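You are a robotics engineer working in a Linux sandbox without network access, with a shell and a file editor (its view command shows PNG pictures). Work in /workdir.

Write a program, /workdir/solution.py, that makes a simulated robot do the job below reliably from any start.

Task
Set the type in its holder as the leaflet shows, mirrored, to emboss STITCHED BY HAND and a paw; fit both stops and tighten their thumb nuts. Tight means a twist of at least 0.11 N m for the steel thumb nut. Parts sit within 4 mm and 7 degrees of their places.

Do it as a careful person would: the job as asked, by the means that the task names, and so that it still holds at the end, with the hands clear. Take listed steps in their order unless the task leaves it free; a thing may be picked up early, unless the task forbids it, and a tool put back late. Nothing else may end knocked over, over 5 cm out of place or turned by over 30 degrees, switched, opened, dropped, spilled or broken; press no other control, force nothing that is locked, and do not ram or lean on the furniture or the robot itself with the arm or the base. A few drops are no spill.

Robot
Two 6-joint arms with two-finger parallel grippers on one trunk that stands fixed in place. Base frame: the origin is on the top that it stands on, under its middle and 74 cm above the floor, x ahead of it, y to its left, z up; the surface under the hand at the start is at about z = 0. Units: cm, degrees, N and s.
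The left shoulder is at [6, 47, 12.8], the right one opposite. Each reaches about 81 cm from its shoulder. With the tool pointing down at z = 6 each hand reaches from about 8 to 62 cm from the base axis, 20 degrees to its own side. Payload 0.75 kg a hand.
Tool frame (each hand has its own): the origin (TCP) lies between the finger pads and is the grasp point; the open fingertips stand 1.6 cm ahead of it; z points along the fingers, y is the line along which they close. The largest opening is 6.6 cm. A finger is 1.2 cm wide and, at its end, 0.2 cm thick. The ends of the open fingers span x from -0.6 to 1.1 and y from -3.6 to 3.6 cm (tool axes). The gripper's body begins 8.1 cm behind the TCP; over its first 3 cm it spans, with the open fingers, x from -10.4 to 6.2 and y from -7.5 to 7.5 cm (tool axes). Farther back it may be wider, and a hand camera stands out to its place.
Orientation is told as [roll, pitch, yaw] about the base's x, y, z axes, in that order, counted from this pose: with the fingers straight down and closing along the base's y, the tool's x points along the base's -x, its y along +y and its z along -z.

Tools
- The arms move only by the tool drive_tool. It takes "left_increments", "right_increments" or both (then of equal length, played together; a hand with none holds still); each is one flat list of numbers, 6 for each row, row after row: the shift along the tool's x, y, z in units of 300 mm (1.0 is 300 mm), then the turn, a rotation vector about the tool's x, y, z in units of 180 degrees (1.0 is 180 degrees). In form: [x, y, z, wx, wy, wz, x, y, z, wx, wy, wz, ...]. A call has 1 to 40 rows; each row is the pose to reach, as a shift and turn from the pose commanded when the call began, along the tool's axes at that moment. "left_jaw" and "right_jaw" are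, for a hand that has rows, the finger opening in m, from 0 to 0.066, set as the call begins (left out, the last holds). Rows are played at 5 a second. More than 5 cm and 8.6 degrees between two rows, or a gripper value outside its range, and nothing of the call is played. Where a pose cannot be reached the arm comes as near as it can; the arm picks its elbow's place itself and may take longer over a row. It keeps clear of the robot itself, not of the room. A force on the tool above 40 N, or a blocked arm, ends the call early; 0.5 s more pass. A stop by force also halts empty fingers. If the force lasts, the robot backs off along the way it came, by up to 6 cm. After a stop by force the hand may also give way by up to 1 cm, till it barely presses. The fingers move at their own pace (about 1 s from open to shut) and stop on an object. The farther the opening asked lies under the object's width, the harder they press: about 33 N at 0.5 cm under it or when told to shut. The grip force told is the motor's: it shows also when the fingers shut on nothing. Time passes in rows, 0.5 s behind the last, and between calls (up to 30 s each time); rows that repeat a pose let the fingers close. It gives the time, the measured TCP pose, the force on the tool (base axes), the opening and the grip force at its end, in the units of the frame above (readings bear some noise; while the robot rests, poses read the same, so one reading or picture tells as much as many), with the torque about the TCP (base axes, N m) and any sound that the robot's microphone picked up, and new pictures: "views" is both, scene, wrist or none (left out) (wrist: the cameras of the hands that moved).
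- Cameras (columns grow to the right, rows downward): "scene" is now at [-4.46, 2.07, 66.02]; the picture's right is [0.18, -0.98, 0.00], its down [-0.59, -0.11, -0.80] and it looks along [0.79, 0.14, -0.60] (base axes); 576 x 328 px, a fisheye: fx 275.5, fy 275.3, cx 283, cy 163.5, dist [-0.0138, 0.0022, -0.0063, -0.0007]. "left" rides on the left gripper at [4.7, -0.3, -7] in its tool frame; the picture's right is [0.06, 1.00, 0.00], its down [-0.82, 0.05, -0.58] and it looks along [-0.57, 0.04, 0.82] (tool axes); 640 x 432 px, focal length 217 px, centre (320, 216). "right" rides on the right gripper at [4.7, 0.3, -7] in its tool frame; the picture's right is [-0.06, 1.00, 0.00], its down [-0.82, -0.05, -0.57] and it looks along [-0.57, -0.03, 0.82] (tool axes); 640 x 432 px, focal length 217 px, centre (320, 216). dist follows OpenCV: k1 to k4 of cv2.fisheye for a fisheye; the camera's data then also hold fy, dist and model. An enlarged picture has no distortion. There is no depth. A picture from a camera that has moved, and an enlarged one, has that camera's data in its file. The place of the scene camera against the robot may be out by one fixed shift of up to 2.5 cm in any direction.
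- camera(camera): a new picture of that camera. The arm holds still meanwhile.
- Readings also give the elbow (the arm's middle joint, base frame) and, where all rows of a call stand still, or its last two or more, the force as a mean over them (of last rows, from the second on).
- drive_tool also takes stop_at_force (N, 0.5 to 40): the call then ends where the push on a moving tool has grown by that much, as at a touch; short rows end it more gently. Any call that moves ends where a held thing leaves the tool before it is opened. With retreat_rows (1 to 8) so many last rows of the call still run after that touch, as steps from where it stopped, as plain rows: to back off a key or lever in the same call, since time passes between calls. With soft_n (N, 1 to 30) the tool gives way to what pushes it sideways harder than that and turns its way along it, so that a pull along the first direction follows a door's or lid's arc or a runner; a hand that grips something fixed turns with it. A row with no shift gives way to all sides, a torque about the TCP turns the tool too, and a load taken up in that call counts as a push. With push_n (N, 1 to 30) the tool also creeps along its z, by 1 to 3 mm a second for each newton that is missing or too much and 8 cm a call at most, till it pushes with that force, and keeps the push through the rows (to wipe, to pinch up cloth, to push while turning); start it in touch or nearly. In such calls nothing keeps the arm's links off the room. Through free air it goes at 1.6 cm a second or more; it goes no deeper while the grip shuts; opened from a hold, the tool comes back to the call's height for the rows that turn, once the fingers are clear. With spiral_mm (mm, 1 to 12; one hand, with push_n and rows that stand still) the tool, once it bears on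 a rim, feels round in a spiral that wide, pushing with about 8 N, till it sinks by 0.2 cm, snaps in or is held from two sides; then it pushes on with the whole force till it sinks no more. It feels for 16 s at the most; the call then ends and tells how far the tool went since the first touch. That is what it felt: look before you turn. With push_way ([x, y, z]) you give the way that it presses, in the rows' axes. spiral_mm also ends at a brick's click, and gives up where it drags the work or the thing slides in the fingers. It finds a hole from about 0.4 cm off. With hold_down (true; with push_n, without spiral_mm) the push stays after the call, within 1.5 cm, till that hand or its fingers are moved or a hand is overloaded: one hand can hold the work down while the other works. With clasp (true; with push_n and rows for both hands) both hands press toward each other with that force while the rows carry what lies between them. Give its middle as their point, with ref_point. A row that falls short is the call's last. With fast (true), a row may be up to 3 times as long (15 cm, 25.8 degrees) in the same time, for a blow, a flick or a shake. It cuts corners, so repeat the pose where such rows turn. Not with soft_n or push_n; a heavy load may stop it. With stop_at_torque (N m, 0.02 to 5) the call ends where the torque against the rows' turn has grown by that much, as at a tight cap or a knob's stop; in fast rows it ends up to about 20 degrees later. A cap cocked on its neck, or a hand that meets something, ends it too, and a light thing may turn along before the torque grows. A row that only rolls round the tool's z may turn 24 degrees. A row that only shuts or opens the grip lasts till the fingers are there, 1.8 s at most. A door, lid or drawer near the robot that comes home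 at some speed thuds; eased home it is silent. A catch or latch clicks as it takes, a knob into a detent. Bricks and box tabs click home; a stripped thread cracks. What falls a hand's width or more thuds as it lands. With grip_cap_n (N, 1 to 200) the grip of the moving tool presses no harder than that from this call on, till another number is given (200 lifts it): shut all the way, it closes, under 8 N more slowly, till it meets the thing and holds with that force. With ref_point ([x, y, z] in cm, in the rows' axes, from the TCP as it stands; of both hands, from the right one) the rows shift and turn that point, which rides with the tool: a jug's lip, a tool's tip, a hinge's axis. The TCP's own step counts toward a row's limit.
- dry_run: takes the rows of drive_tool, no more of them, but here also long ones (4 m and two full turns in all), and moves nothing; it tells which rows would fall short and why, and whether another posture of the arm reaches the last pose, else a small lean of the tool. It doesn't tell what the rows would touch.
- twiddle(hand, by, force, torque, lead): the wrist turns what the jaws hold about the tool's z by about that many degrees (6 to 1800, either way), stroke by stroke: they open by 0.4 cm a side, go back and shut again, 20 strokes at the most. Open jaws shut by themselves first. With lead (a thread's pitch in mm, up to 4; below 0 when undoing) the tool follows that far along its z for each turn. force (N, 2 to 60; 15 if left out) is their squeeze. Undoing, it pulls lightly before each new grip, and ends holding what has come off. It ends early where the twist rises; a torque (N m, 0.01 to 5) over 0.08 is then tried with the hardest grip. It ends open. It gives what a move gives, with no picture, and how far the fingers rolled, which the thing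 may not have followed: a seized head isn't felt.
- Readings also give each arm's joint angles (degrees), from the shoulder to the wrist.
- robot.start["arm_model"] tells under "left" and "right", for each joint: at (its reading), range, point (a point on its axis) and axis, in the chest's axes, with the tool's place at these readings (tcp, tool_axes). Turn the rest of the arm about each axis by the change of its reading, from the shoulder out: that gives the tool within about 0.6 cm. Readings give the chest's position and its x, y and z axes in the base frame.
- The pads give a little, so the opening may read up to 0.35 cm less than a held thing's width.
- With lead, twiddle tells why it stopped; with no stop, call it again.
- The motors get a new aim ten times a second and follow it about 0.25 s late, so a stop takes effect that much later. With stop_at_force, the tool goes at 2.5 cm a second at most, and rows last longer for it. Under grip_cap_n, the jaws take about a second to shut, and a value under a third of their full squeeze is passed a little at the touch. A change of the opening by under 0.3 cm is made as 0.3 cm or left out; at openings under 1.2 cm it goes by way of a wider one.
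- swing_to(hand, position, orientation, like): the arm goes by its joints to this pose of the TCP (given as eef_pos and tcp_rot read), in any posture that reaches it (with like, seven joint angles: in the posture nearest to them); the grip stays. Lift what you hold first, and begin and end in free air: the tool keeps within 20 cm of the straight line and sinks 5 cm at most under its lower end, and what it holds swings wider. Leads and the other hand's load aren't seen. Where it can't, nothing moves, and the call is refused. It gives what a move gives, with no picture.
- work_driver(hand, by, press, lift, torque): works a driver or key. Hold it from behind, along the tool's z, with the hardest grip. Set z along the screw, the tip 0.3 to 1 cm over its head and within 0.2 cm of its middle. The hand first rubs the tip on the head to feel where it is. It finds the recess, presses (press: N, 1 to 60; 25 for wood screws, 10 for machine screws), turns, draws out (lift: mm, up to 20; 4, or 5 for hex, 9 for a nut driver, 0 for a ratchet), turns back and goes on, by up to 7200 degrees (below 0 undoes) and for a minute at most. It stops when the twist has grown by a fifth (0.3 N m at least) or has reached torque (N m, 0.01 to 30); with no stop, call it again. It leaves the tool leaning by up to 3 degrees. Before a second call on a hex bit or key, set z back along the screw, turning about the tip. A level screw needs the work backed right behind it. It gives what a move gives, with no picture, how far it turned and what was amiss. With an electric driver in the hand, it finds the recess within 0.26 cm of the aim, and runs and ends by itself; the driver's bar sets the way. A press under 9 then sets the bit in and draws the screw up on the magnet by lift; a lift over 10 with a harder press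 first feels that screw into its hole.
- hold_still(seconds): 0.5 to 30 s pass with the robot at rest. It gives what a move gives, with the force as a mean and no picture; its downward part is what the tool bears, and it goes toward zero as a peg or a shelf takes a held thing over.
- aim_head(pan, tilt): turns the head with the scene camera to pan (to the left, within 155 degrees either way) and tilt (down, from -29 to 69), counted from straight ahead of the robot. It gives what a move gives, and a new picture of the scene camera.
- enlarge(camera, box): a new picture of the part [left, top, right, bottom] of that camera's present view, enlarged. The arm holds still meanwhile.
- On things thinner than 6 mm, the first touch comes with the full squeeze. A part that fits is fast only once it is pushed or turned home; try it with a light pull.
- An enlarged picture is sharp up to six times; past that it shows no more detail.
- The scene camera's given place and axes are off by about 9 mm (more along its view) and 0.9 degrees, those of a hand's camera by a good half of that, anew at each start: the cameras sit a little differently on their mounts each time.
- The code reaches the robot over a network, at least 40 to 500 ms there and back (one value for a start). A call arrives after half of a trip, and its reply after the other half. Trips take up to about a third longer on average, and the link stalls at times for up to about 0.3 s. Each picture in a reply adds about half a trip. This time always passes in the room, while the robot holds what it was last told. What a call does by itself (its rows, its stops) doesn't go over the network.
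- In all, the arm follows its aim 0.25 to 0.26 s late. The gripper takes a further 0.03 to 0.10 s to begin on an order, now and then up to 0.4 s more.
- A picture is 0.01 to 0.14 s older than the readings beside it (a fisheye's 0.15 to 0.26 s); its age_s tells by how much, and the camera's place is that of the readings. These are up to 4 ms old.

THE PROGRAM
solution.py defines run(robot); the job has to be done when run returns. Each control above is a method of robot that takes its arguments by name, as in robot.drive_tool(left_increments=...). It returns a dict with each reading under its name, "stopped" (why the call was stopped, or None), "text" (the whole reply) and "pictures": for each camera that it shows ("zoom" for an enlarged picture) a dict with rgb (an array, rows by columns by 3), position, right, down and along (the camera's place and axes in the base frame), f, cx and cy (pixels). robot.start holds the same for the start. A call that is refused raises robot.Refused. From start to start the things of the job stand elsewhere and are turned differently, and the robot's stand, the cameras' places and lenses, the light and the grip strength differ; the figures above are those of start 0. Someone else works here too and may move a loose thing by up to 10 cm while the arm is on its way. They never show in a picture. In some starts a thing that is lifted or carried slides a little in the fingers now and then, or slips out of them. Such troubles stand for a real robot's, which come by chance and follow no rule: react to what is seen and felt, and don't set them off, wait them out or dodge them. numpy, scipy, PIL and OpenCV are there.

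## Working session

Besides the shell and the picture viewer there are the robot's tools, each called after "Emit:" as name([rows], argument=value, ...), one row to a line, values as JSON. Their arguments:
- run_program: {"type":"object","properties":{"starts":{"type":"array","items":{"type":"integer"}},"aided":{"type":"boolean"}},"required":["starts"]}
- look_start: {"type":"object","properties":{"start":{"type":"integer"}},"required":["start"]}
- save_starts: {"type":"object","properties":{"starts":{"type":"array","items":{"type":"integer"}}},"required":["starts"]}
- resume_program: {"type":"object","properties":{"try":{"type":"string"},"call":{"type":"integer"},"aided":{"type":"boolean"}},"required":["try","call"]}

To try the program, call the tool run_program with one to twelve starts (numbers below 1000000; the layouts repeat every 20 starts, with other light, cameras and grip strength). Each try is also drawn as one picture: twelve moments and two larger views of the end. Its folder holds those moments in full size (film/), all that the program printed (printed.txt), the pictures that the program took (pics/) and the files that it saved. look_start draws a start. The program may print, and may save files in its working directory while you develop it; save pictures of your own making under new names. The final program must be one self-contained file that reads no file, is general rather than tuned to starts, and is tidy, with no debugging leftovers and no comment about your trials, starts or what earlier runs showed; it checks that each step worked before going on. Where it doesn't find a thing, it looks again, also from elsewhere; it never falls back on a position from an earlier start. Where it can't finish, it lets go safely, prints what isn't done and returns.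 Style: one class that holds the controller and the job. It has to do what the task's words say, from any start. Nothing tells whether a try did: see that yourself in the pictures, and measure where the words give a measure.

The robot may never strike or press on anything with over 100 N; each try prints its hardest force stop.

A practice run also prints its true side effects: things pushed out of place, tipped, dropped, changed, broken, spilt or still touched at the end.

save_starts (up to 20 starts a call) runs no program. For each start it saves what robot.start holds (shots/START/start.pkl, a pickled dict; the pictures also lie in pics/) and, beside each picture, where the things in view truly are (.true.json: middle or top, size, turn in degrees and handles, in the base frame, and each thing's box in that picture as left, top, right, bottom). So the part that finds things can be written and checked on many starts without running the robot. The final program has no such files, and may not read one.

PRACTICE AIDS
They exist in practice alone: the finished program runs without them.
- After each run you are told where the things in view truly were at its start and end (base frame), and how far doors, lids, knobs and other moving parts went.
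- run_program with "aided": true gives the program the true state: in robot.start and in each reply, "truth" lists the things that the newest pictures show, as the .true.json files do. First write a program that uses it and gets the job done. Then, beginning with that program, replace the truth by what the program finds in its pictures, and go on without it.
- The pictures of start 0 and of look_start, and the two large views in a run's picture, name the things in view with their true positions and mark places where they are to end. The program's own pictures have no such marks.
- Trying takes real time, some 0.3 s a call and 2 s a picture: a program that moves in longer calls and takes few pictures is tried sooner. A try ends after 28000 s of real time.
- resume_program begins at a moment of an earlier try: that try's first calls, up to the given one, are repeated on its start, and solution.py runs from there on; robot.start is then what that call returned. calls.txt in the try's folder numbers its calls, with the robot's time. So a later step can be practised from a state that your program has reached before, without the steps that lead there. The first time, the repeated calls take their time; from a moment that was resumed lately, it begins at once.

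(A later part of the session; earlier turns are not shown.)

```bash
cd /workdir; python3 - <<'E'
import json,pickle
import numpy as np, cv2
for s in range(20):
    seen={}
    for c in ['scene','right','left']:
        d=json.load(open(f'shots/{s}/pics/000_{c}.true.json'))
        key=[k for k in d if isinstance(d[k],list)][0]
        for x in d[key]:
            seen[(x['name'],tuple(x.get('centre',[])))]=x
    print('== start',s,len(seen), key)
    for k,x in seen.items():
        print('   %-16s %s %s yaw %s tilt %s ft %s'%(x['name'],x.get('centre'),x.get('size'),x.get('yaw'),x.get('tilt'),x.get('foot_top_z')), {a:b for a,b in x.items() if a not in('name','centre','size','yaw','tilt','foot_top_z','box')} or '')
ims=[]
for s in range(20):
    st=pickle.load(open(f'shots/{s}/start.pkl','rb'))
    im=st['pictures']['scene']['rgb'][:,:,::-1].copy()
    cv2.putText(im,str(s),(10,30),0,1,(0,255,255),2)
    ims.append(im)
import os; os.makedirs('tmp',exist_ok=True)
for k in range(0,20,10):
    g=np.vstack([np.hstack(ims[k+i:k+i+2]) for i in range(0,10,2)])
    cv2.imwrite(f'tmp/scenes{k}.png',g)
E
```

```text
== start 0 16 things
   type holder      [29.8, -0.7, 1.4] [18.8, 9.2, 2.7] yaw 101.0 tilt 0 ft [0.0, 2.7] 
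   letter s block   [34.5, -14.0, 0.8] [1.5, 2.0, 2.3] yaw 178.0 tilt 90 ft [0.0, 1.5] 
   letter t block   [39.0, 25.1, 2.0] [1.5, 2.0, 2.3] yaw 68.0 tilt 0 ft [0.8, 3.1] 
   letter i block   [28.7, -15.3, 1.2] [1.0, 2.0, 2.3] yaw 133.0 tilt 0 ft [0.0, 2.3] 
   letter t block   [38.8, 13.9, 2.0] [1.5, 2.0, 2.3] yaw 48.0 tilt 0 ft [0.8, 3.1] 
   letter c block   [44.7, 26.2, 2.0] [1.6, 2.0, 2.3] yaw 18.0 tilt 0 ft [0.8, 3.1] 
   letter h block   [42.8, -44.1, 0.8] [1.6, 2.0, 2.3] yaw 165.0 tilt 90 ft [0.0, 1.6] 
   letter e block   [30.1, 26.6, 2.0] [1.4, 2.0, 2.3] yaw -56.0 tilt 0 ft [0.8, 3.1] 
   letter d block   [46.7, -31.2, 1.0] [1.6, 2.0, 2.3] yaw -76.0 tilt 90 ft [0.0, 2.0] 
   letter b block   [29.9, -31.6, 2.0] [1.4, 2.0, 2.3] yaw 157.0 tilt 0 ft [0.8, 3.1] 
   letter y block   [29.7, 32.1, 2.0] [1.5, 2.0, 2.3] yaw -15.0 tilt 0 ft [0.8, 3.1] 
   space block      [26.2, 37.9, 1.7] [0.8, 2.0, 1.9] yaw 124.0 tilt 0 ft [0.8, 2.7] 
   letter h block   [36.2, -33.1, 2.0] [1.6, 2.0, 2.3] yaw 8.0 tilt 0 ft [0.8, 3.1] 
   letter a block   [42.9, -37.0, 2.0] [1.6, 2.0, 2.3] yaw 82.0 tilt 0 ft [0.8, 3.1] 
   letter n block   [27.9, 18.6, 2.0] [1.6, 2.0, 2.3] yaw -162.0 tilt 0 ft [0.8, 3.1] 
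   letter d block   [47.0, -26.6, 1.0] [1.6, 2.0, 2.3] yaw 99.0 tilt 90 ft [0.0, 2.0] 
== start 1 16 things
   type holder      [34.5, 7.9, 1.4] [18.8, 9.2, 2.7] yaw -177.0 tilt 0 ft [0.0, 2.7] 
   letter s block   [42.8, -25.6, 2.0] [1.5, 2.0, 2.3] yaw -51.0 tilt 0 ft [0.8, 3.1] 
   letter t block   [30.2, 35.2, 2.0] [1.5, 2.0, 2.3] yaw -87.0 tilt 0 ft [0.8, 3.1] 
   letter i block   [42.9, -17.3, 2.0] [1.0, 2.0, 2.3] yaw 84.0 tilt 0 ft [0.8, 3.1] 
   letter t block   [31.5, 44.0, 0.8] [1.5, 2.0, 2.3] yaw -17.0 tilt 90 ft [0.0, 1.5] 
   letter c block   [36.2, 36.7, 2.0] [1.6, 2.0, 2.3] yaw -153.0 tilt 0 ft [0.8, 3.1] 
   letter h block   [47.3, -38.5, 0.8] [1.6, 2.0, 2.3] yaw 7.0 tilt 90 ft [0.0, 1.6] 
   letter e block   [27.7, 29.8, 2.0] [1.4, 2.0, 2.3] yaw 107.0 tilt 0 ft [0.8, 3.1] 
   letter d block   [29.2, -36.9, 2.0] [1.6, 2.0, 2.3] yaw -6.0 tilt 0 ft [0.8, 3.1] 
   letter b block   [31.4, -9.5, 0.7] [1.4, 2.0, 2.3] yaw -166.0 tilt 90 ft [0.0, 1.4] 
   letter y block   [34.2, 18.0, 2.0] [1.5, 2.0, 2.3] yaw 146.0 tilt 0 ft [0.8, 3.1] 
   space block      [47.5, 35.5, 0.4] [0.8, 2.0, 1.9] yaw -130.0 tilt 90 ft [0.0, 0.8] 
   letter h block   [32.6, -31.7, 2.0] [1.6, 2.0, 2.3] yaw 62.0 tilt 0 ft [0.8, 3.1] 
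   letter a block   [30.1, -19.4, 2.0] [1.6, 2.0, 2.3] yaw -165.0 tilt 0 ft [0.8, 3.1] 
   letter n block   [27.1, 17.7, 2.0] [1.6, 2.0, 2.3] yaw 124.0 tilt 0 ft [0.8, 3.1] 
   letter d block   [26.0, -15.2, 2.0] [1.6, 2.0, 2.3] yaw -16.0 tilt 0 ft [0.8, 3.1] 
== start 2 16 things
   type holder      [31.1, 3.1, 1.4] [18.8, 9.2, 2.7] yaw 9.0 tilt 0 ft [0.0, 2.7] 
   letter s block   [47.0, -20.5, 1.0] [1.5, 2.0, 2.3] yaw 77.0 tilt 90 ft [0.0, 2.0] 
   letter t block   [48.5, 21.8, 1.0] [1.5, 2.0, 2.3] yaw 109.0 tilt 90 ft [0.0, 2.0] 
   letter i block   [33.8, -40.8, 2.0] [1.0, 2.0, 2.3] yaw -102.0 tilt 0 ft [0.8, 3.1] 
   letter t block   [39.2, 25.9, 2.0] [1.5, 2.0, 2.3] yaw 42.0 tilt 0 ft [0.8, 3.1] 
   letter c block   [30.7, 32.0, 2.0] [1.6, 2.0, 2.3] yaw -28.0 tilt 0 ft [0.8, 3.1] 
   letter h block   [31.2, -18.0, 2.0] [1.6, 2.0, 2.3] yaw 127.0 tilt 0 ft [0.8, 3.1] 
   letter e block   [30.6, 15.1, 2.0] [1.4, 2.0, 2.3] yaw 98.0 tilt 0 ft [0.8, 3.1] 
   letter d block   [43.9, -39.9, 2.0] [1.6, 2.0, 2.3] yaw -77.0 tilt 0 ft [0.8, 3.1] 
   letter b block   [40.2, -29.2, 2.0] [1.4, 2.0, 2.3] yaw -85.0 tilt 0 ft [0.8, 3.1] 
   letter y block   [44.5, 27.0, 2.0] [1.5, 2.0, 2.3] yaw -55.0 tilt 0 ft [0.8, 3.1] 
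   space block      [27.2, 25.4, 1.7] [0.8, 2.0, 1.9] yaw -93.0 tilt 0 ft [0.8, 2.7] 
   letter h block   [44.4, -24.8, 2.0] [1.6, 2.0, 2.3] yaw 26.0 tilt 0 ft [0.8, 3.1] 
   letter a block   [30.1, -27.1, 2.0] [1.6, 2.0, 2.3] yaw 68.0 tilt 0 ft [0.8, 3.1] 
   letter n block   [45.0, 11.3, 2.0] [1.6, 2.0, 2.3] yaw 98.0 tilt 0 ft [0.8, 3.1] 
   letter d block   [36.1, -22.9, 2.0] [1.6, 2.0, 2.3] yaw 80.0 tilt 0 ft [0.8, 3.1] 
== start 3 16 things
   type holder      [36.6, -7.7, 1.4] [18.8, 9.2, 2.7] yaw 105.0 tilt 0 ft [0.0, 2.7] 
   letter s block   [45.7, -39.1, 2.0] [1.5, 2.0, 2.3] yaw -74.0 tilt 0 ft [0.8, 3.1] 
   letter t block   [42.5, 12.1, 2.0] [1.5, 2.0, 2.3] yaw -166.0 tilt 0 ft [0.8, 3.1] 
   letter i block   [30.2, -26.2, 2.0] [1.0, 2.0, 2.3] yaw 21.0 tilt 0 ft [0.8, 3.1] 
   letter t block   [33.4, 5.7, 0.8] [1.5, 2.0, 2.3] yaw -79.0 tilt 90 ft [0.0, 1.5] 
   letter c block   [39.5, 25.8, 2.0] [1.6, 2.0, 2.3] yaw 73.0 tilt 0 ft [0.8, 3.1] 
   letter h block   [39.8, -18.3, 1.0] [1.6, 2.0, 2.3] yaw 11.0 tilt 90 ft [0.0, 2.0] 
   letter e block   [28.9, 34.8, 1.0] [1.4, 2.0, 2.3] yaw -23.0 tilt 90 ft [0.0, 2.0] 
   letter d block   [26.1, -25.4, 2.0] [1.6, 2.0, 2.3] yaw 60.0 tilt 0 ft [0.8, 3.1] 
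   letter b block   [37.9, -34.3, 2.0] [1.4, 2.0, 2.3] yaw -115.0 tilt 0 ft [0.8, 3.1] 
   letter y block   [42.1, 31.1, 2.0] [1.5, 2.0, 2.3] yaw -16.0 tilt 0 ft [0.8, 3.1] 
   space block      [30.9, 15.5, 1.7] [0.8, 2.0, 1.9] yaw -16.0 tilt 0 ft [0.8, 2.7] 
   letter h block   [38.5, -48.7, 1.0] [1.6, 2.0, 2.3] yaw -169.0 tilt 90 ft [0.0, 2.0] 
   letter a block   [34.3, -35.9, 2.0] [1.6, 2.0, 2.3] yaw -96.0 tilt 0 ft [0.8, 3.1] 
   letter n block   [28.6, 19.7, 2.0] [1.6, 2.0, 2.3] yaw 72.0 tilt 0 ft [0.8, 3.1] 
   letter d block   [31.5, -31.3, 2.0] [1.6, 2.0, 2.3] yaw -139.0 tilt 0 ft [0.8, 3.1] 
== start 4 16 things
   type holder      [32.5, -2.0, 1.4] [18.8, 9.2, 2.7] yaw -90.0 tilt 0 ft [0.0, 2.7] 
   letter s block   [27.3, -29.7, 2.0] [1.5, 2.0, 2.3] yaw -82.0 tilt 0 ft [0.8, 3.1] 
   letter t block   [26.8, 24.8, 2.0] [1.5, 2.0, 2.3] yaw 121.0 tilt 0 ft [0.8, 3.1] 
   letter i block   [38.7, -30.7, 2.0] [1.0, 2.0, 2.3] yaw 125.0 tilt 0 ft [0.8, 3.1] 
   letter t block   [29.9, 33.8, 2.0] [1.5, 2.0, 2.3] yaw -83.0 tilt 0 ft [0.8, 3.1] 
   letter c block   [27.8, 29.6, 2.0] [1.6, 2.0, 2.3] yaw 91.0 tilt 0 ft [0.8, 3.1] 
   letter h block   [37.7, -36.4, 2.0] [1.6, 2.0, 2.3] yaw -79.0 tilt 0 ft [0.8, 3.1] 
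   letter e block   [44.6, 21.1, 2.0] [1.4, 2.0, 2.3] yaw -177.0 tilt 0 ft [0.8, 3.1] 
   letter d block   [30.2, -25.1, 2.0] [1.6, 2.0, 2.3] yaw 126.0 tilt 0 ft [0.8, 3.1] 
   letter b block   [47.0, -27.9, 0.7] [1.4, 2.0, 2.3] yaw 168.0 tilt 90 ft [0.0, 1.4] 
   letter y block   [35.1, 24.6, 2.0] [1.5, 2.0, 2.3] yaw -98.0 tilt 0 ft [0.8, 3.1] 
   space block      [43.8, 17.1, 1.7] [0.8, 2.0, 1.9] yaw -32.0 tilt 0 ft [0.8, 2.7] 
   letter h block   [29.0, -41.0, 2.0] [1.6, 2.0, 2.3] yaw -14.0 tilt 0 ft [0.8, 3.1] 
   letter a block   [37.5, -20.5, 2.0] [1.6, 2.0, 2.3] yaw -134.0 tilt 0 ft [0.8, 3.1] 
   letter n block   [30.4, 13.0, 2.0] [1.6, 2.0, 2.3] yaw 109.0 tilt 0 ft [0.8, 3.1] 
   letter d block   [36.0, -40.2, 2.0] [1.6, 2.0, 2.3] yaw 154.0 tilt 0 ft [0.8, 3.1] 
== start 5 16 things
   type holder      [31.8, 0.1, 1.4] [18.8, 9.2, 2.7] yaw 39.0 tilt 0 ft [0.0, 2.7] 
   letter s block   [45.1, -29.5, 2.0] [1.5, 2.0, 2.3] yaw -90.0 tilt 0 ft [0.8, 3.1] 
   letter t block   [38.4, 13.3, 2.0] [1.5, 2.0, 2.3] yaw 171.0 tilt 0 ft [0.8, 3.1] 
   letter i block   [31.0, -36.8, 2.0] [1.0, 2.0, 2.3] yaw 49.0 tilt 0 ft [0.8, 3.1] 
   letter t block   [35.1, 36.1, 2.0] [1.5, 2.0, 2.3] yaw -99.0 tilt 0 ft [0.8, 3.1] 
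   letter c block   [45.5, 14.4, 2.0] [1.6, 2.0, 2.3] yaw 40.0 tilt 0 ft [0.8, 3.1] 
   letter h block   [41.5, -24.8, 2.0] [1.6, 2.0, 2.3] yaw 117.0 tilt 0 ft [0.8, 3.1] 
   letter e block   [40.1, 22.0, 2.0] [1.4, 2.0, 2.3] yaw -122.0 tilt 0 ft [0.8, 3.1] 
   letter d block   [28.7, -43.4, 1.0] [1.6, 2.0, 2.3] yaw 20.0 tilt 90 ft [0.0, 2.0] 
   letter b block   [37.9, -19.3, 2.0] [1.4, 2.0, 2.3] yaw 149.0 tilt 0 ft [0.8, 3.1] 
   letter y block   [40.4, 28.0, 2.0] [1.5, 2.0, 2.3] yaw 164.0 tilt 0 ft [0.8, 3.1] 
   space block      [42.2, 36.0, 1.7] [0.8, 2.0, 1.9] yaw 97.0 tilt 0 ft [0.8, 2.7] 
   letter h block   [34.2, -33.3, 2.0] [1.6, 2.0, 2.3] yaw 101.0 tilt 0 ft [0.8, 3.1] 
   letter a block   [24.4, -13.8, 0.8] [1.6, 2.0, 2.3] yaw -65.0 tilt 90 ft [0.0, 1.6] 
   letter n block   [26.8, 36.5, 2.0] [1.6, 2.0, 2.3] yaw 96.0 tilt 0 ft [0.8, 3.1] 
   letter d block   [30.7, -23.9, 2.0] [1.6, 2.0, 2.3] yaw -63.0 tilt 0 ft [0.8, 3.1] 
== start 6 16 things
   type holder      [31.4, 0.8, 1.4] [18.8, 9.2, 2.7] yaw -13.0 tilt 0 ft [0.0, 2.7] 
   letter s block   [40.1, -15.0, 2.0] [1.5, 2.0, 2.3] yaw -61.0 tilt 0 ft [0.8, 3.1] 
   letter t block   [38.1, 16.3, 2.0] [1.5, 2.0, 2.3] yaw -94.0 tilt 0 ft [0.8, 3.1] 
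   letter i block   [27.1, -26.9, 2.0] [1.0, 2.0, 2.3] yaw 158.0 tilt 0 ft [0.8, 3.1] 
   letter t block   [36.7, 36.9, 2.0] [1.5, 2.0, 2.3] yaw 122.0 tilt 0 ft [0.8, 3.1] 
   letter c block   [41.1, 12.1, 2.0] [1.6, 2.0, 2.3] yaw 130.0 tilt 0 ft [0.8, 3.1] 
   letter h block   [41.2, -25.9, 2.0] [1.6, 2.0, 2.3] yaw -34.0 tilt 0 ft [0.8, 3.1] 
   letter e block   [31.6, 32.7, 2.0] [1.4, 2.0, 2.3] yaw 163.0 tilt 0 ft [0.8, 3.1] 
   letter d block   [41.0, -38.5, 2.0] [1.6, 2.0, 2.3] yaw 110.0 tilt 0 ft [0.8, 3.1] 
   letter b block   [31.5, -32.1, 2.0] [1.4, 2.0, 2.3] yaw 125.0 tilt 0 ft [0.8, 3.1] 
   letter y block   [39.4, 32.7, 2.0] [1.5, 2.0, 2.3] yaw 11.0 tilt 0 ft [0.8, 3.1] 
   space block      [33.7, 12.4, 1.7] [0.8, 2.0, 1.9] yaw -132.0 tilt 0 ft [0.8, 2.7] 
   letter h block   [36.2, -42.5, 1.0] [1.6, 2.0, 2.3] yaw -172.0 tilt 90 ft [0.0, 2.0] 
   letter a block   [35.9, -36.1, 2.0] [1.6, 2.0, 2.3] yaw 140.0 tilt 0 ft [0.8, 3.1] 
   letter n block   [38.3, 26.9, 2.0] [1.6, 2.0, 2.3] yaw -176.0 tilt 0 ft [0.8, 3.1] 
   letter d block   [32.7, -15.6, 2.0] [1.6, 2.0, 2.3] yaw 137.0 tilt 0 ft [0.8, 3.1] 
== start 7 16 things
   type holder      [37.4, -3.2, 1.4] [18.8, 9.2, 2.7] yaw -90.0 tilt 0 ft [0.0, 2.7] 
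   letter s block   [45.7, -23.9, 2.0] [1.5, 2.0, 2.3] yaw -173.0 tilt 0 ft [0.8, 3.1] 
   letter t block   [28.5, 13.8, 2.0] [1.5, 2.0, 2.3] yaw 164.0 tilt 0 ft [0.8, 3.1] 
   letter i block   [41.9, -31.4, 2.0] [1.0, 2.0, 2.3] yaw -123.0 tilt 0 ft [0.8, 3.1] 
   letter t block   [26.8, 30.4, 2.0] [1.5, 2.0, 2.3] yaw -59.0 tilt 0 ft [0.8, 3.1] 
   letter c block   [45.4, 38.8, 0.8] [1.6, 2.0, 2.3] yaw -19.0 tilt 90 ft [0.0, 1.6] 
   letter h block   [31.6, -38.2, 2.0] [1.6, 2.0, 2.3] yaw -66.0 tilt 0 ft [0.8, 3.1] 
   letter e block   [31.7, 21.1, 2.0] [1.4, 2.0, 2.3] yaw 111.0 tilt 0 ft [0.8, 3.1] 
   letter d block   [38.2, -40.3, 2.0] [1.6, 2.0, 2.3] yaw 132.0 tilt 0 ft [0.8, 3.1] 
   letter b block   [34.8, -34.4, 2.0] [1.4, 2.0, 2.3] yaw 155.0 tilt 0 ft [0.8, 3.1] 
   letter y block   [35.9, 21.1, 2.0] [1.5, 2.0, 2.3] yaw 0.0 tilt 0 ft [0.8, 3.1] 
   space block      [32.6, 30.0, 1.7] [0.8, 2.0, 1.9] yaw -1.0 tilt 0 ft [0.8, 2.7] 
   letter h block   [26.6, -16.7, 2.0] [1.6, 2.0, 2.3] yaw -127.0 tilt 0 ft [0.8, 3.1] 
   letter a block   [37.6, -16.9, 2.0] [1.6, 2.0, 2.3] yaw -48.0 tilt 0 ft [0.8, 3.1] 
   letter n block   [27.6, 34.7, 2.0] [1.6, 2.0, 2.3] yaw -156.0 tilt 0 ft [0.8, 3.1] 
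   letter d block   [29.7, -27.0, 2.0] [1.6, 2.0, 2.3] yaw -169.0 tilt 0 ft [0.8, 3.1] 
== start 8 16 things
   type holder      [34.8, 5.6, 1.4] [18.8, 9.2, 2.7] yaw -4.0 tilt 0 ft [0.0, 2.7] 
   letter s block   [40.4, -32.4, 2.0] [1.5, 2.0, 2.3] yaw 12.0 tilt 0 ft [0.8, 3.1] 
   letter t block   [41.2, 30.9, 2.0] [1.5, 2.0, 2.3] yaw -176.0 tilt 0 ft [0.8, 3.1] 
   letter i block   [33.4, -13.2, 0.5] [1.0, 2.0, 2.3] yaw -97.0 tilt 90 ft [0.0, 1.0] 
   letter t block   [40.4, 37.7, 2.0] [1.5, 2.0, 2.3] yaw 150.0 tilt 0 ft [0.8, 3.1] 
   letter c block   [34.5, 26.8, 2.0] [1.6, 2.0, 2.3] yaw -79.0 tilt 0 ft [0.8, 3.1] 
   letter h block   [28.3, -38.8, 2.0] [1.6, 2.0, 2.3] yaw 180.0 tilt 0 ft [0.8, 3.1] 
   letter e block   [26.1, 16.9, 2.0] [1.4, 2.0, 2.3] yaw -29.0 tilt 0 ft [0.8, 3.1] 
   letter d block   [36.8, -34.7, 2.0] [1.6, 2.0, 2.3] yaw -40.0 tilt 0 ft [0.8, 3.1] 
   letter b block   [29.5, -14.6, 0.7] [1.4, 2.0, 2.3] yaw 70.0 tilt 90 ft [0.0, 1.4] 
   letter y block   [38.9, 25.1, 2.0] [1.5, 2.0, 2.3] yaw 71.0 tilt 0 ft [0.8, 3.1] 
   space block      [29.6, 19.7, 1.7] [0.8, 2.0, 1.9] yaw 145.0 tilt 0 ft [0.8, 2.7] 
   letter h block   [49.0, -29.6, 1.0] [1.6, 2.0, 2.3] yaw -75.0 tilt 90 ft [0.0, 2.0] 
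   letter a block   [43.7, -39.3, 2.0] [1.6, 2.0, 2.3] yaw -89.0 tilt 0 ft [0.8, 3.1] 
   letter n block   [29.9, 23.4, 2.0] [1.6, 2.0, 2.3] yaw -77.0 tilt 0 ft [0.8, 3.1] 
   letter d block   [39.7, -21.9, 2.0] [1.6, 2.0, 2.3] yaw -169.0 tilt 0 ft [0.8, 3.1] 
== start 9 16 things
   type holder      [36.6, -1.1, 1.4] [18.8, 9.2, 2.7] yaw -149.0 tilt 0 ft [0.0, 2.7] 
   letter s block   [45.3, -27.6, 2.0] [1.5, 2.0, 2.3] yaw -165.0 tilt 0 ft [0.8, 3.1] 
   letter t block   [35.2, 26.3, 2.0] [1.5, 2.0, 2.3] yaw -81.0 tilt 0 ft [0.8, 3.1] 
   letter i block   [41.8, -32.1, 2.0] [1.0, 2.0, 2.3] yaw 178.0 tilt 0 ft [0.8, 3.1] 
   letter t block   [26.7, 12.6, 2.0] [1.5, 2.0, 2.3] yaw 86.0 tilt 0 ft [0.8, 3.1] 
   letter c block   [41.2, 11.8, 2.0] [1.6, 2.0, 2.3] yaw -87.0 tilt 0 ft [0.8, 3.1] 
   letter h block   [39.3, -40.5, 2.0] [1.6, 2.0, 2.3] yaw -74.0 tilt 0 ft [0.8, 3.1] 
   letter e block   [47.4, 32.6, 0.7] [1.4, 2.0, 2.3] yaw 82.0 tilt 90 ft [0.0, 1.4] 
   letter d block   [40.1, -28.2, 2.0] [1.6, 2.0, 2.3] yaw 139.0 tilt 0 ft [0.8, 3.1] 
   letter b block   [40.0, -19.0, 2.0] [1.4, 2.0, 2.3] yaw 87.0 tilt 0 ft [0.8, 3.1] 
   letter y block   [30.5, 17.5, 2.0] [1.5, 2.0, 2.3] yaw -17.0 tilt 0 ft [0.8, 3.1] 
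   space block      [37.5, 12.9, 1.7] [0.8, 2.0, 1.9] yaw 171.0 tilt 0 ft [0.8, 2.7] 
   letter h block   [46.0, -32.8, 2.0] [1.6, 2.0, 2.3] yaw -18.0 tilt 0 ft [0.8, 3.1] 
   letter a block   [48.6, -39.2, 1.0] [1.6, 2.0, 2.3] yaw 67.0 tilt 90 ft [0.0, 2.0] 
   letter n block   [32.9, 9.7, 1.0] [1.6, 2.0, 2.3] yaw 14.0 tilt 90 ft [0.0, 2.0] 
   letter d block   [35.4, -14.8, 1.0] [1.6, 2.0, 2.3] yaw -170.0 tilt 90 ft [0.0, 2.0] 
== start 10 16 things
   type holder      [37.5, 3.4, 1.4] [18.8, 9.2, 2.7] yaw 176.0 tilt 0 ft [0.0, 2.7] 
   letter s block   [47.2, -43.3, 0.8] [1.5, 2.0, 2.3] yaw 27.0 tilt 90 ft [0.0, 1.5] 
   letter t block   [36.0, 25.2, 2.0] [1.5, 2.0, 2.3] yaw -163.0 tilt 0 ft [0.8, 3.1] 
   letter i block   [27.2, -23.4, 2.0] [1.0, 2.0, 2.3] yaw -163.0 tilt 0 ft [0.8, 3.1] 
   letter t block   [37.2, 36.1, 2.0] [1.5, 2.0, 2.3] yaw -112.0 tilt 0 ft [0.8, 3.1] 
   letter c block   [31.6, 16.2, 2.0] [1.6, 2.0, 2.3] yaw -70.0 tilt 0 ft [0.8, 3.1] 
   letter h block   [31.2, -40.5, 2.0] [1.6, 2.0, 2.3] yaw -106.0 tilt 0 ft [0.8, 3.1] 
   letter e block   [42.2, 39.2, 0.7] [1.4, 2.0, 2.3] yaw 99.0 tilt 90 ft [0.0, 1.4] 
   letter d block   [26.9, -17.6, 2.0] [1.6, 2.0, 2.3] yaw 66.0 tilt 0 ft [0.8, 3.1] 
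   letter b block   [38.7, -30.1, 2.0] [1.4, 2.0, 2.3] yaw -50.0 tilt 0 ft [0.8, 3.1] 
   letter y block   [32.7, 32.7, 2.0] [1.5, 2.0, 2.3] yaw 45.0 tilt 0 ft [0.8, 3.1] 
   space block      [26.6, 36.5, 1.7] [0.8, 2.0, 1.9] yaw 175.0 tilt 0 ft [0.8, 2.7] 
   letter h block   [30.8, -34.0, 2.0] [1.6, 2.0, 2.3] yaw -10.0 tilt 0 ft [0.8, 3.1] 
   letter a block   [36.9, -38.2, 2.0] [1.6, 2.0, 2.3] yaw -9.0 tilt 0 ft [0.8, 3.1] 
   letter n block   [48.7, 22.2, 1.0] [1.6, 2.0, 2.3] yaw 88.0 tilt 90 ft [0.0, 2.0] 
   letter d block   [44.2, -31.9, 2.0] [1.6, 2.0, 2.3] yaw -11.0 tilt 0 ft [0.8, 3.1] 
== start 11 16 things
   type holder      [33.5, -3.1, 1.4] [18.8, 9.2, 2.7] yaw 35.0 tilt 0 ft [0.0, 2.7] 
   letter s block   [26.1, -35.2, 2.0] [1.5, 2.0, 2.3] yaw 134.0 tilt 0 ft [0.8, 3.1] 
   letter t block   [39.8, 25.0, 2.0] [1.5, 2.0, 2.3] yaw 134.0 tilt 0 ft [0.8, 3.1] 
   letter i block   [44.5, -35.3, 2.0] [1.0, 2.0, 2.3] yaw -122.0 tilt 0 ft [0.8, 3.1] 
   letter t block   [28.6, 27.3, 2.0] [1.5, 2.0, 2.3] yaw 28.0 tilt 0 ft [0.8, 3.1] 
   letter c block   [34.4, 39.8, 1.0] [1.6, 2.0, 2.3] yaw -11.0 tilt 90 ft [0.0, 2.0] 
   letter h block   [41.2, -21.9, 2.0] [1.6, 2.0, 2.3] yaw 44.0 tilt 0 ft [0.8, 3.1] 
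   letter e block   [37.3, 40.0, 0.7] [1.4, 2.0, 2.3] yaw 173.0 tilt 90 ft [0.0, 1.4] 
   letter d block   [35.8, -15.7, 0.8] [1.6, 2.0, 2.3] yaw -20.0 tilt 90 ft [0.0, 1.6] 
   letter b block   [31.2, -28.4, 2.0] [1.4, 2.0, 2.3] yaw -22.0 tilt 0 ft [0.8, 3.1] 
   letter y block   [35.3, 25.5, 2.0] [1.5, 2.0, 2.3] yaw 90.0 tilt 0 ft [0.8, 3.1] 
   space block      [27.1, 20.7, 1.7] [0.8, 2.0, 1.9] yaw -57.0 tilt 0 ft [0.8, 2.7] 
   letter h block   [31.4, -16.0, 0.8] [1.6, 2.0, 2.3] yaw -130.0 tilt 90 ft [0.0, 1.6] 
   letter a block   [47.4, -43.4, 0.8] [1.6, 2.0, 2.3] yaw 115.0 tilt 90 ft [0.0, 1.6] 
   letter n block   [43.2, 18.6, 2.0] [1.6, 2.0, 2.3] yaw -116.0 tilt 0 ft [0.8, 3.1] 
   letter d block   [38.0, -41.8, 2.0] [1.6, 2.0, 2.3] yaw -29.0 tilt 0 ft [0.8, 3.1] 
== start 12 16 things
   type holder      [32.5, -2.0, 1.4] [18.8, 9.2, 2.7] yaw -90.0 tilt 0 ft [0.0, 2.7] 
   letter s block   [26.2, -25.1, 2.0] [1.5, 2.0, 2.3] yaw 2.0 tilt 0 ft [0.8, 3.1] 
   letter t block   [49.3, 29.6, 1.0] [1.5, 2.0, 2.3] yaw -76.0 tilt 90 ft [0.0, 2.0] 
   letter i block   [43.4, -31.6, 2.0] [1.0, 2.0, 2.3] yaw -129.0 tilt 0 ft [0.8, 3.1] 
   letter t block   [32.5, 35.1, 2.0] [1.5, 2.0, 2.3] yaw -1.0 tilt 0 ft [0.8, 3.1] 
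   letter c block   [32.1, 30.9, 2.0] [1.6, 2.0, 2.3] yaw -114.0 tilt 0 ft [0.8, 3.1] 
   letter h block   [33.7, -18.5, 2.0] [1.6, 2.0, 2.3] yaw -48.0 tilt 0 ft [0.8, 3.1] 
   letter e block   [30.4, 18.9, 2.0] [1.4, 2.0, 2.3] yaw -45.0 tilt 0 ft [0.8, 3.1] 
   letter d block   [32.0, -35.6, 2.0] [1.6, 2.0, 2.3] yaw -136.0 tilt 0 ft [0.8, 3.1] 
   letter b block   [46.5, -36.5, 1.0] [1.4, 2.0, 2.3] yaw -104.0 tilt 90 ft [0.0, 2.0] 
   letter y block   [47.2, 18.0, 0.8] [1.5, 2.0, 2.3] yaw 91.0 tilt 90 ft [0.0, 1.5] 
   space block      [44.0, 12.8, 1.7] [0.8, 2.0, 1.9] yaw -80.0 tilt 0 ft [0.8, 2.7] 
   letter h block   [41.9, -24.2, 2.0] [1.6, 2.0, 2.3] yaw -161.0 tilt 0 ft [0.8, 3.1] 
   letter a block   [38.0, -41.2, 2.0] [1.6, 2.0, 2.3] yaw -54.0 tilt 0 ft [0.8, 3.1] 
   letter n block   [30.1, 23.5, 2.0] [1.6, 2.0, 2.3] yaw 73.0 tilt 0 ft [0.8, 3.1] 
   letter d block   [40.2, -21.0, 2.0] [1.6, 2.0, 2.3] yaw 100.0 tilt 0 ft [0.8, 3.1] 
== start 13 16 things
   type holder      [31.2, -4.1, 1.4] [18.8, 9.2, 2.7] yaw -139.0 tilt 0 ft [0.0, 2.7] 
   letter s block   [44.1, -36.1, 0.8] [1.5, 2.0, 2.3] yaw 178.0 tilt 90 ft [0.0, 1.5] 
   letter t block   [27.4, 39.0, 0.8] [1.5, 2.0, 2.3] yaw 93.0 tilt 90 ft [0.0, 1.5] 
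   letter i block   [34.0, -41.7, 2.0] [1.0, 2.0, 2.3] yaw -39.0 tilt 0 ft [0.8, 3.1] 
   letter t block   [32.2, 36.8, 2.0] [1.5, 2.0, 2.3] yaw -153.0 tilt 0 ft [0.8, 3.1] 
   letter c block   [39.1, 24.5, 2.0] [1.6, 2.0, 2.3] yaw -13.0 tilt 0 ft [0.8, 3.1] 
   letter h block   [38.3, -28.5, 2.0] [1.6, 2.0, 2.3] yaw 170.0 tilt 0 ft [0.8, 3.1] 
   letter e block   [45.5, 19.3, 2.0] [1.4, 2.0, 2.3] yaw -149.0 tilt 0 ft [0.8, 3.1] 
   letter d block   [39.2, -39.3, 2.0] [1.6, 2.0, 2.3] yaw 145.0 tilt 0 ft [0.8, 3.1] 
   letter b block   [43.0, -30.4, 2.0] [1.4, 2.0, 2.3] yaw 159.0 tilt 0 ft [0.8, 3.1] 
   letter y block   [43.1, 13.3, 2.0] [1.5, 2.0, 2.3] yaw -128.0 tilt 0 ft [0.8, 3.1] 
   space block      [29.1, 33.0, 1.7] [0.8, 2.0, 1.9] yaw -91.0 tilt 0 ft [0.8, 2.7] 
   letter h block   [28.9, -17.7, 2.0] [1.6, 2.0, 2.3] yaw 47.0 tilt 0 ft [0.8, 3.1] 
   letter a block   [27.5, -30.5, 2.0] [1.6, 2.0, 2.3] yaw 47.0 tilt 0 ft [0.8, 3.1] 
   letter n block   [34.5, 17.2, 2.0] [1.6, 2.0, 2.3] yaw 64.0 tilt 0 ft [0.8, 3.1] 
   letter d block   [47.0, -36.0, 1.2] [1.6, 2.0, 2.3] yaw -176.0 tilt 0 ft [0.0, 2.3] 
== start 14 16 things
   type holder      [32.5, -2.0, 1.4] [18.8, 9.2, 2.7] yaw -90.0 tilt 0 ft [0.0, 2.7] 
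   letter s block   [28.1, -38.7, 2.0] [1.5, 2.0, 2.3] yaw 54.0 tilt 0 ft [0.8, 3.1] 
   letter t block   [39.2, 36.1, 2.0] [1.5, 2.0, 2.3] yaw -174.0 tilt 0 ft [0.8, 3.1] 
   letter i block   [31.0, -28.9, 2.0] [1.0, 2.0, 2.3] yaw 145.0 tilt 0 ft [0.8, 3.1] 
   letter t block   [40.2, 9.0, 0.8] [1.5, 2.0, 2.3] yaw -88.0 tilt 90 ft [0.0, 1.5] 
   letter c block   [40.7, 21.6, 2.0] [1.6, 2.0, 2.3] yaw 151.0 tilt 0 ft [0.8, 3.1] 
   letter h block   [47.3, -26.0, 1.5] [1.6, 2.0, 2.3] yaw -128.0 tilt 21 ft [-0.1, 3.0] 
   letter e block   [34.0, 37.5, 1.2] [1.4, 2.0, 2.3] yaw 86.0 tilt 0 ft [0.0, 2.3] 
   letter d block   [43.3, -39.6, 2.0] [1.6, 2.0, 2.3] yaw -164.0 tilt 0 ft [0.8, 3.1] 
   letter b block   [39.9, -13.4, 0.7] [1.4, 2.0, 2.3] yaw 3.0 tilt 90 ft [0.0, 1.4] 
   letter y block   [25.9, 25.8, 2.0] [1.5, 2.0, 2.3] yaw -127.0 tilt 0 ft [0.8, 3.1] 
   space block      [38.2, 28.9, 1.7] [0.8, 2.0, 1.9] yaw -112.0 tilt 0 ft [0.8, 2.7] 
   letter h block   [47.4, -34.9, 1.0] [1.6, 2.0, 2.3] yaw -98.0 tilt 90 ft [0.0, 2.0] 
   letter a block   [31.7, -21.8, 2.0] [1.6, 2.0, 2.3] yaw -1.0 tilt 0 ft [0.8, 3.1] 
   letter n block   [44.9, 13.0, 2.0] [1.6, 2.0, 2.3] yaw 86.0 tilt 0 ft [0.8, 3.1] 
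   letter d block   [36.0, -25.4, 2.0] [1.6, 2.0, 2.3] yaw -115.0 tilt 0 ft [0.8, 3.1] 
== start 15 16 things
   type holder      [32.7, -4.2, 1.4] [18.8, 9.2, 2.7] yaw 176.0 tilt 0 ft [0.0, 2.7] 
   letter s block   [29.6, -38.6, 2.0] [1.5, 2.0, 2.3] yaw -93.0 tilt 0 ft [0.8, 3.1] 
   letter t block   [45.0, 29.2, 2.0] [1.5, 2.0, 2.3] yaw -167.0 tilt 0 ft [0.8, 3.1] 
   letter i block   [39.4, -42.6, 0.5] [1.0, 2.0, 2.3] yaw 89.0 tilt 90 ft [0.0, 1.0] 
   letter t block   [34.5, 12.6, 2.0] [1.5, 2.0, 2.3] yaw 29.0 tilt 0 ft [0.8, 3.1] 
   letter c block   [34.3, 33.9, 2.0] [1.6, 2.0, 2.3] yaw -20.0 tilt 0 ft [0.8, 3.1] 
   letter h block   [29.4, -30.1, 2.0] [1.6, 2.0, 2.3] yaw -28.0 tilt 0 ft [0.8, 3.1] 
   letter e block   [40.7, 19.9, 2.0] [1.4, 2.0, 2.3] yaw -145.0 tilt 0 ft [0.8, 3.1] 
   letter d block   [46.1, -16.1, 0.8] [1.6, 2.0, 2.3] yaw 92.0 tilt 90 ft [0.0, 1.6] 
   letter b block   [40.6, -34.3, 2.0] [1.4, 2.0, 2.3] yaw 11.0 tilt 0 ft [0.8, 3.1] 
   letter y block   [34.7, 22.8, 2.0] [1.5, 2.0, 2.3] yaw -138.0 tilt 0 ft [0.8, 3.1] 
   space block      [44.4, 17.7, 1.7] [0.8, 2.0, 1.9] yaw 149.0 tilt 0 ft [0.8, 2.7] 
   letter h block   [43.4, -42.2, 0.8] [1.6, 2.0, 2.3] yaw 175.0 tilt 90 ft [0.0, 1.6] 
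   letter a block   [30.3, -21.2, 2.0] [1.6, 2.0, 2.3] yaw 46.0 tilt 0 ft [0.8, 3.1] 
   letter n block   [43.1, 36.5, 2.0] [1.6, 2.0, 2.3] yaw 2.0 tilt 0 ft [0.8, 3.1] 
   letter d block   [36.2, -34.9, 2.0] [1.6, 2.0, 2.3] yaw 96.0 tilt 0 ft [0.8, 3.1] 
== start 16 16 things
   type holder      [35.0, -5.3, 1.4] [18.8, 9.2, 2.7] yaw 167.0 tilt 0 ft [0.0, 2.7] 
   letter s block   [26.2, -24.8, 2.0] [1.5, 2.0, 2.3] yaw 169.0 tilt 0 ft [0.8, 3.1] 
   letter t block   [47.1, 10.8, 0.8] [1.5, 2.0, 2.3] yaw 86.0 tilt 90 ft [0.0, 1.5] 
   letter i block   [32.9, -32.7, 2.0] [1.0, 2.0, 2.3] yaw 94.0 tilt 0 ft [0.8, 3.1] 
   letter t block   [30.2, 17.9, 2.0] [1.5, 2.0, 2.3] yaw -111.0 tilt 0 ft [0.8, 3.1] 
   letter c block   [45.3, 20.0, 2.0] [1.6, 2.0, 2.3] yaw 67.0 tilt 0 ft [0.8, 3.1] 
   letter h block   [26.9, -43.9, 1.0] [1.6, 2.0, 2.3] yaw 2.0 tilt 90 ft [0.0, 2.0] 
   letter e block   [31.7, 13.6, 2.0] [1.4, 2.0, 2.3] yaw 4.0 tilt 0 ft [0.8, 3.1] 
   letter d block   [44.2, -26.2, 2.0] [1.6, 2.0, 2.3] yaw -167.0 tilt 0 ft [0.8, 3.1] 
   letter b block   [30.7, -39.0, 2.0] [1.4, 2.0, 2.3] yaw -82.0 tilt 0 ft [0.8, 3.1] 
   letter y block   [31.8, 29.9, 2.0] [1.5, 2.0, 2.3] yaw 16.0 tilt 0 ft [0.8, 3.1] 
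   space block      [41.6, 37.3, 0.9] [0.8, 2.0, 1.9] yaw -94.0 tilt 0 ft [0.0, 1.9] 
   letter h block   [35.9, -39.4, 2.0] [1.6, 2.0, 2.3] yaw -56.0 tilt 0 ft [0.8, 3.1] 
   letter a block   [41.7, -39.3, 2.0] [1.6, 2.0, 2.3] yaw 60.0 tilt 0 ft [0.8, 3.1] 
   letter n block   [36.1, 30.0, 2.0] [1.6, 2.0, 2.3] yaw 43.0 tilt 0 ft [0.8, 3.1] 
   letter d block   [40.2, -25.8, 2.0] [1.6, 2.0, 2.3] yaw 24.0 tilt 0 ft [0.8, 3.1] 
== start 17 16 things
   type holder      [35.3, -3.7, 1.4] [18.8, 9.2, 2.7] yaw 35.0 tilt 0 ft [0.0, 2.7] 
   letter s block   [41.8, -36.0, 2.0] [1.5, 2.0, 2.3] yaw -12.0 tilt 0 ft [0.8, 3.1] 
   letter t block   [26.6, 28.3, 2.0] [1.5, 2.0, 2.3] yaw 59.0 tilt 0 ft [0.8, 3.1] 
   letter i block   [30.2, -24.5, 2.0] [1.0, 2.0, 2.3] yaw -110.0 tilt 0 ft [0.8, 3.1] 
   letter t block   [30.0, 36.5, 2.0] [1.5, 2.0, 2.3] yaw 34.0 tilt 0 ft [0.8, 3.1] 
   letter c block   [33.4, 39.8, 1.0] [1.6, 2.0, 2.3] yaw -179.0 tilt 90 ft [0.0, 2.0] 
   letter h block   [28.7, -18.5, 2.0] [1.6, 2.0, 2.3] yaw 177.0 tilt 0 ft [0.8, 3.1] 
   letter e block   [30.9, 22.1, 2.0] [1.4, 2.0, 2.3] yaw -120.0 tilt 0 ft [0.8, 3.1] 
   letter d block   [41.3, -40.2, 2.0] [1.6, 2.0, 2.3] yaw 121.0 tilt 0 ft [0.8, 3.1] 
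   letter b block   [45.8, -33.9, 2.0] [1.4, 2.0, 2.3] yaw -102.0 tilt 0 ft [0.8, 3.1] 
   letter y block   [45.9, 22.2, 2.0] [1.5, 2.0, 2.3] yaw -67.0 tilt 0 ft [0.8, 3.1] 
   space block      [40.2, 26.1, 1.7] [0.8, 2.0, 1.9] yaw -85.0 tilt 0 ft [0.8, 2.7] 
   letter h block   [31.2, -43.7, 1.0] [1.6, 2.0, 2.3] yaw 169.0 tilt 90 ft [0.0, 2.0] 
   letter a block   [32.3, -28.1, 2.0] [1.6, 2.0, 2.3] yaw 8.0 tilt 0 ft [0.8, 3.1] 
   letter n block   [34.2, 10.2, 0.8] [1.6, 2.0, 2.3] yaw 161.0 tilt 90 ft [0.0, 1.6] 
   letter d block   [42.3, -21.6, 2.0] [1.6, 2.0, 2.3] yaw -148.0 tilt 0 ft [0.8, 3.1] 
== start 18 16 things
   type holder      [37.0, -0.7, 1.4] [18.8, 9.2, 2.7] yaw 176.0 tilt 0 ft [0.0, 2.7] 
   letter s block   [26.3, -27.6, 2.0] [1.5, 2.0, 2.3] yaw -96.0 tilt 0 ft [0.8, 3.1] 
   letter t block   [42.4, 12.3, 2.0] [1.5, 2.0, 2.3] yaw -177.0 tilt 0 ft [0.8, 3.1] 
   letter i block   [46.0, -28.5, 0.5] [1.0, 2.0, 2.3] yaw 35.0 tilt 90 ft [0.0, 1.0] 
   letter t block   [28.3, 12.7, 2.0] [1.5, 2.0, 2.3] yaw 75.0 tilt 0 ft [0.8, 3.1] 
   letter c block   [38.0, 13.4, 2.0] [1.6, 2.0, 2.3] yaw 123.0 tilt 0 ft [0.8, 3.1] 
   letter h block   [42.4, -24.7, 2.0] [1.6, 2.0, 2.3] yaw 126.0 tilt 0 ft [0.8, 3.1] 
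   letter e block   [35.8, 38.5, 0.7] [1.4, 2.0, 2.3] yaw -5.0 tilt 90 ft [0.0, 1.4] 
   letter d block   [26.9, -31.4, 2.0] [1.6, 2.0, 2.3] yaw 149.0 tilt 0 ft [0.8, 3.1] 
   letter b block   [42.3, -37.3, 2.0] [1.4, 2.0, 2.3] yaw -178.0 tilt 0 ft [0.8, 3.1] 
   letter y block   [48.6, 29.9, 0.8] [1.5, 2.0, 2.3] yaw 173.0 tilt 90 ft [0.0, 1.5] 
   space block      [45.3, 39.0, 0.4] [0.8, 2.0, 1.9] yaw 25.0 tilt 90 ft [0.0, 0.8] 
   letter h block   [44.4, -17.8, 2.0] [1.6, 2.0, 2.3] yaw 32.0 tilt 0 ft [0.8, 3.1] 
   letter a block   [30.6, -23.1, 2.0] [1.6, 2.0, 2.3] yaw -43.0 tilt 0 ft [0.8, 3.1] 
   letter n block   [31.1, 20.7, 2.0] [1.6, 2.0, 2.3] yaw 133.0 tilt 0 ft [0.8, 3.1] 
   letter d block   [37.0, -29.4, 2.0] [1.6, 2.0, 2.3] yaw -81.0 tilt 0 ft [0.8, 3.1] 
== start 19 16 things
   type holder      [29.4, 0.4, 1.4] [18.8, 9.2, 2.7] yaw 10.0 tilt 0 ft [0.0, 2.7] 
   letter s block   [31.1, -16.3, 2.0] [1.5, 2.0, 2.3] yaw 139.0 tilt 0 ft [0.8, 3.1] 
   letter t block   [44.9, 33.0, 2.0] [1.5, 2.0, 2.3] yaw 53.0 tilt 0 ft [0.8, 3.1] 
   letter i block   [44.7, -30.9, 2.0] [1.0, 2.0, 2.3] yaw 89.0 tilt 0 ft [0.8, 3.1] 
   letter t block   [45.3, 39.7, 1.0] [1.5, 2.0, 2.3] yaw -2.0 tilt 90 ft [0.0, 2.0] 
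   letter c block   [45.5, 17.0, 2.0] [1.6, 2.0, 2.3] yaw 100.0 tilt 0 ft [0.8, 3.1] 
   letter e block   [35.1, 35.5, 2.0] [1.4, 2.0, 2.3] yaw -91.0 tilt 0 ft [0.8, 3.1] 
   letter d block   [37.4, -21.7, 2.0] [1.6, 2.0, 2.3] yaw 100.0 tilt 0 ft [0.8, 3.1] 
   letter b block   [32.2, -21.8, 2.0] [1.4, 2.0, 2.3] yaw -112.0 tilt 0 ft [0.8, 3.1] 
   letter y block   [33.6, 16.5, 2.0] [1.5, 2.0, 2.3] yaw 6.0 tilt 0 ft [0.8, 3.1] 
   space block      [45.9, 28.0, 1.7] [0.8, 2.0, 1.9] yaw -62.0 tilt 0 ft [0.8, 2.7] 
   letter h block   [42.3, -27.8, 2.0] [1.6, 2.0, 2.3] yaw -177.0 tilt 0 ft [0.8, 3.1] 
   letter a block   [30.3, -37.7, 2.0] [1.6, 2.0, 2.3] yaw 67.0 tilt 0 ft [0.8, 3.1] 
   letter n block   [29.3, 19.3, 2.0] [1.6, 2.0, 2.3] yaw -163.0 tilt 0 ft [0.8, 3.1] 
   letter d block   [31.0, -30.6, 2.0] [1.6, 2.0, 2.3] yaw 57.0 tilt 0 ft [0.8, 3.1] 
   paw block        [45.6, 21.4, 2.0] [1.6, 2.0, 2.3] yaw -37.0 tilt 0 ft [0.8, 3.1] 
```

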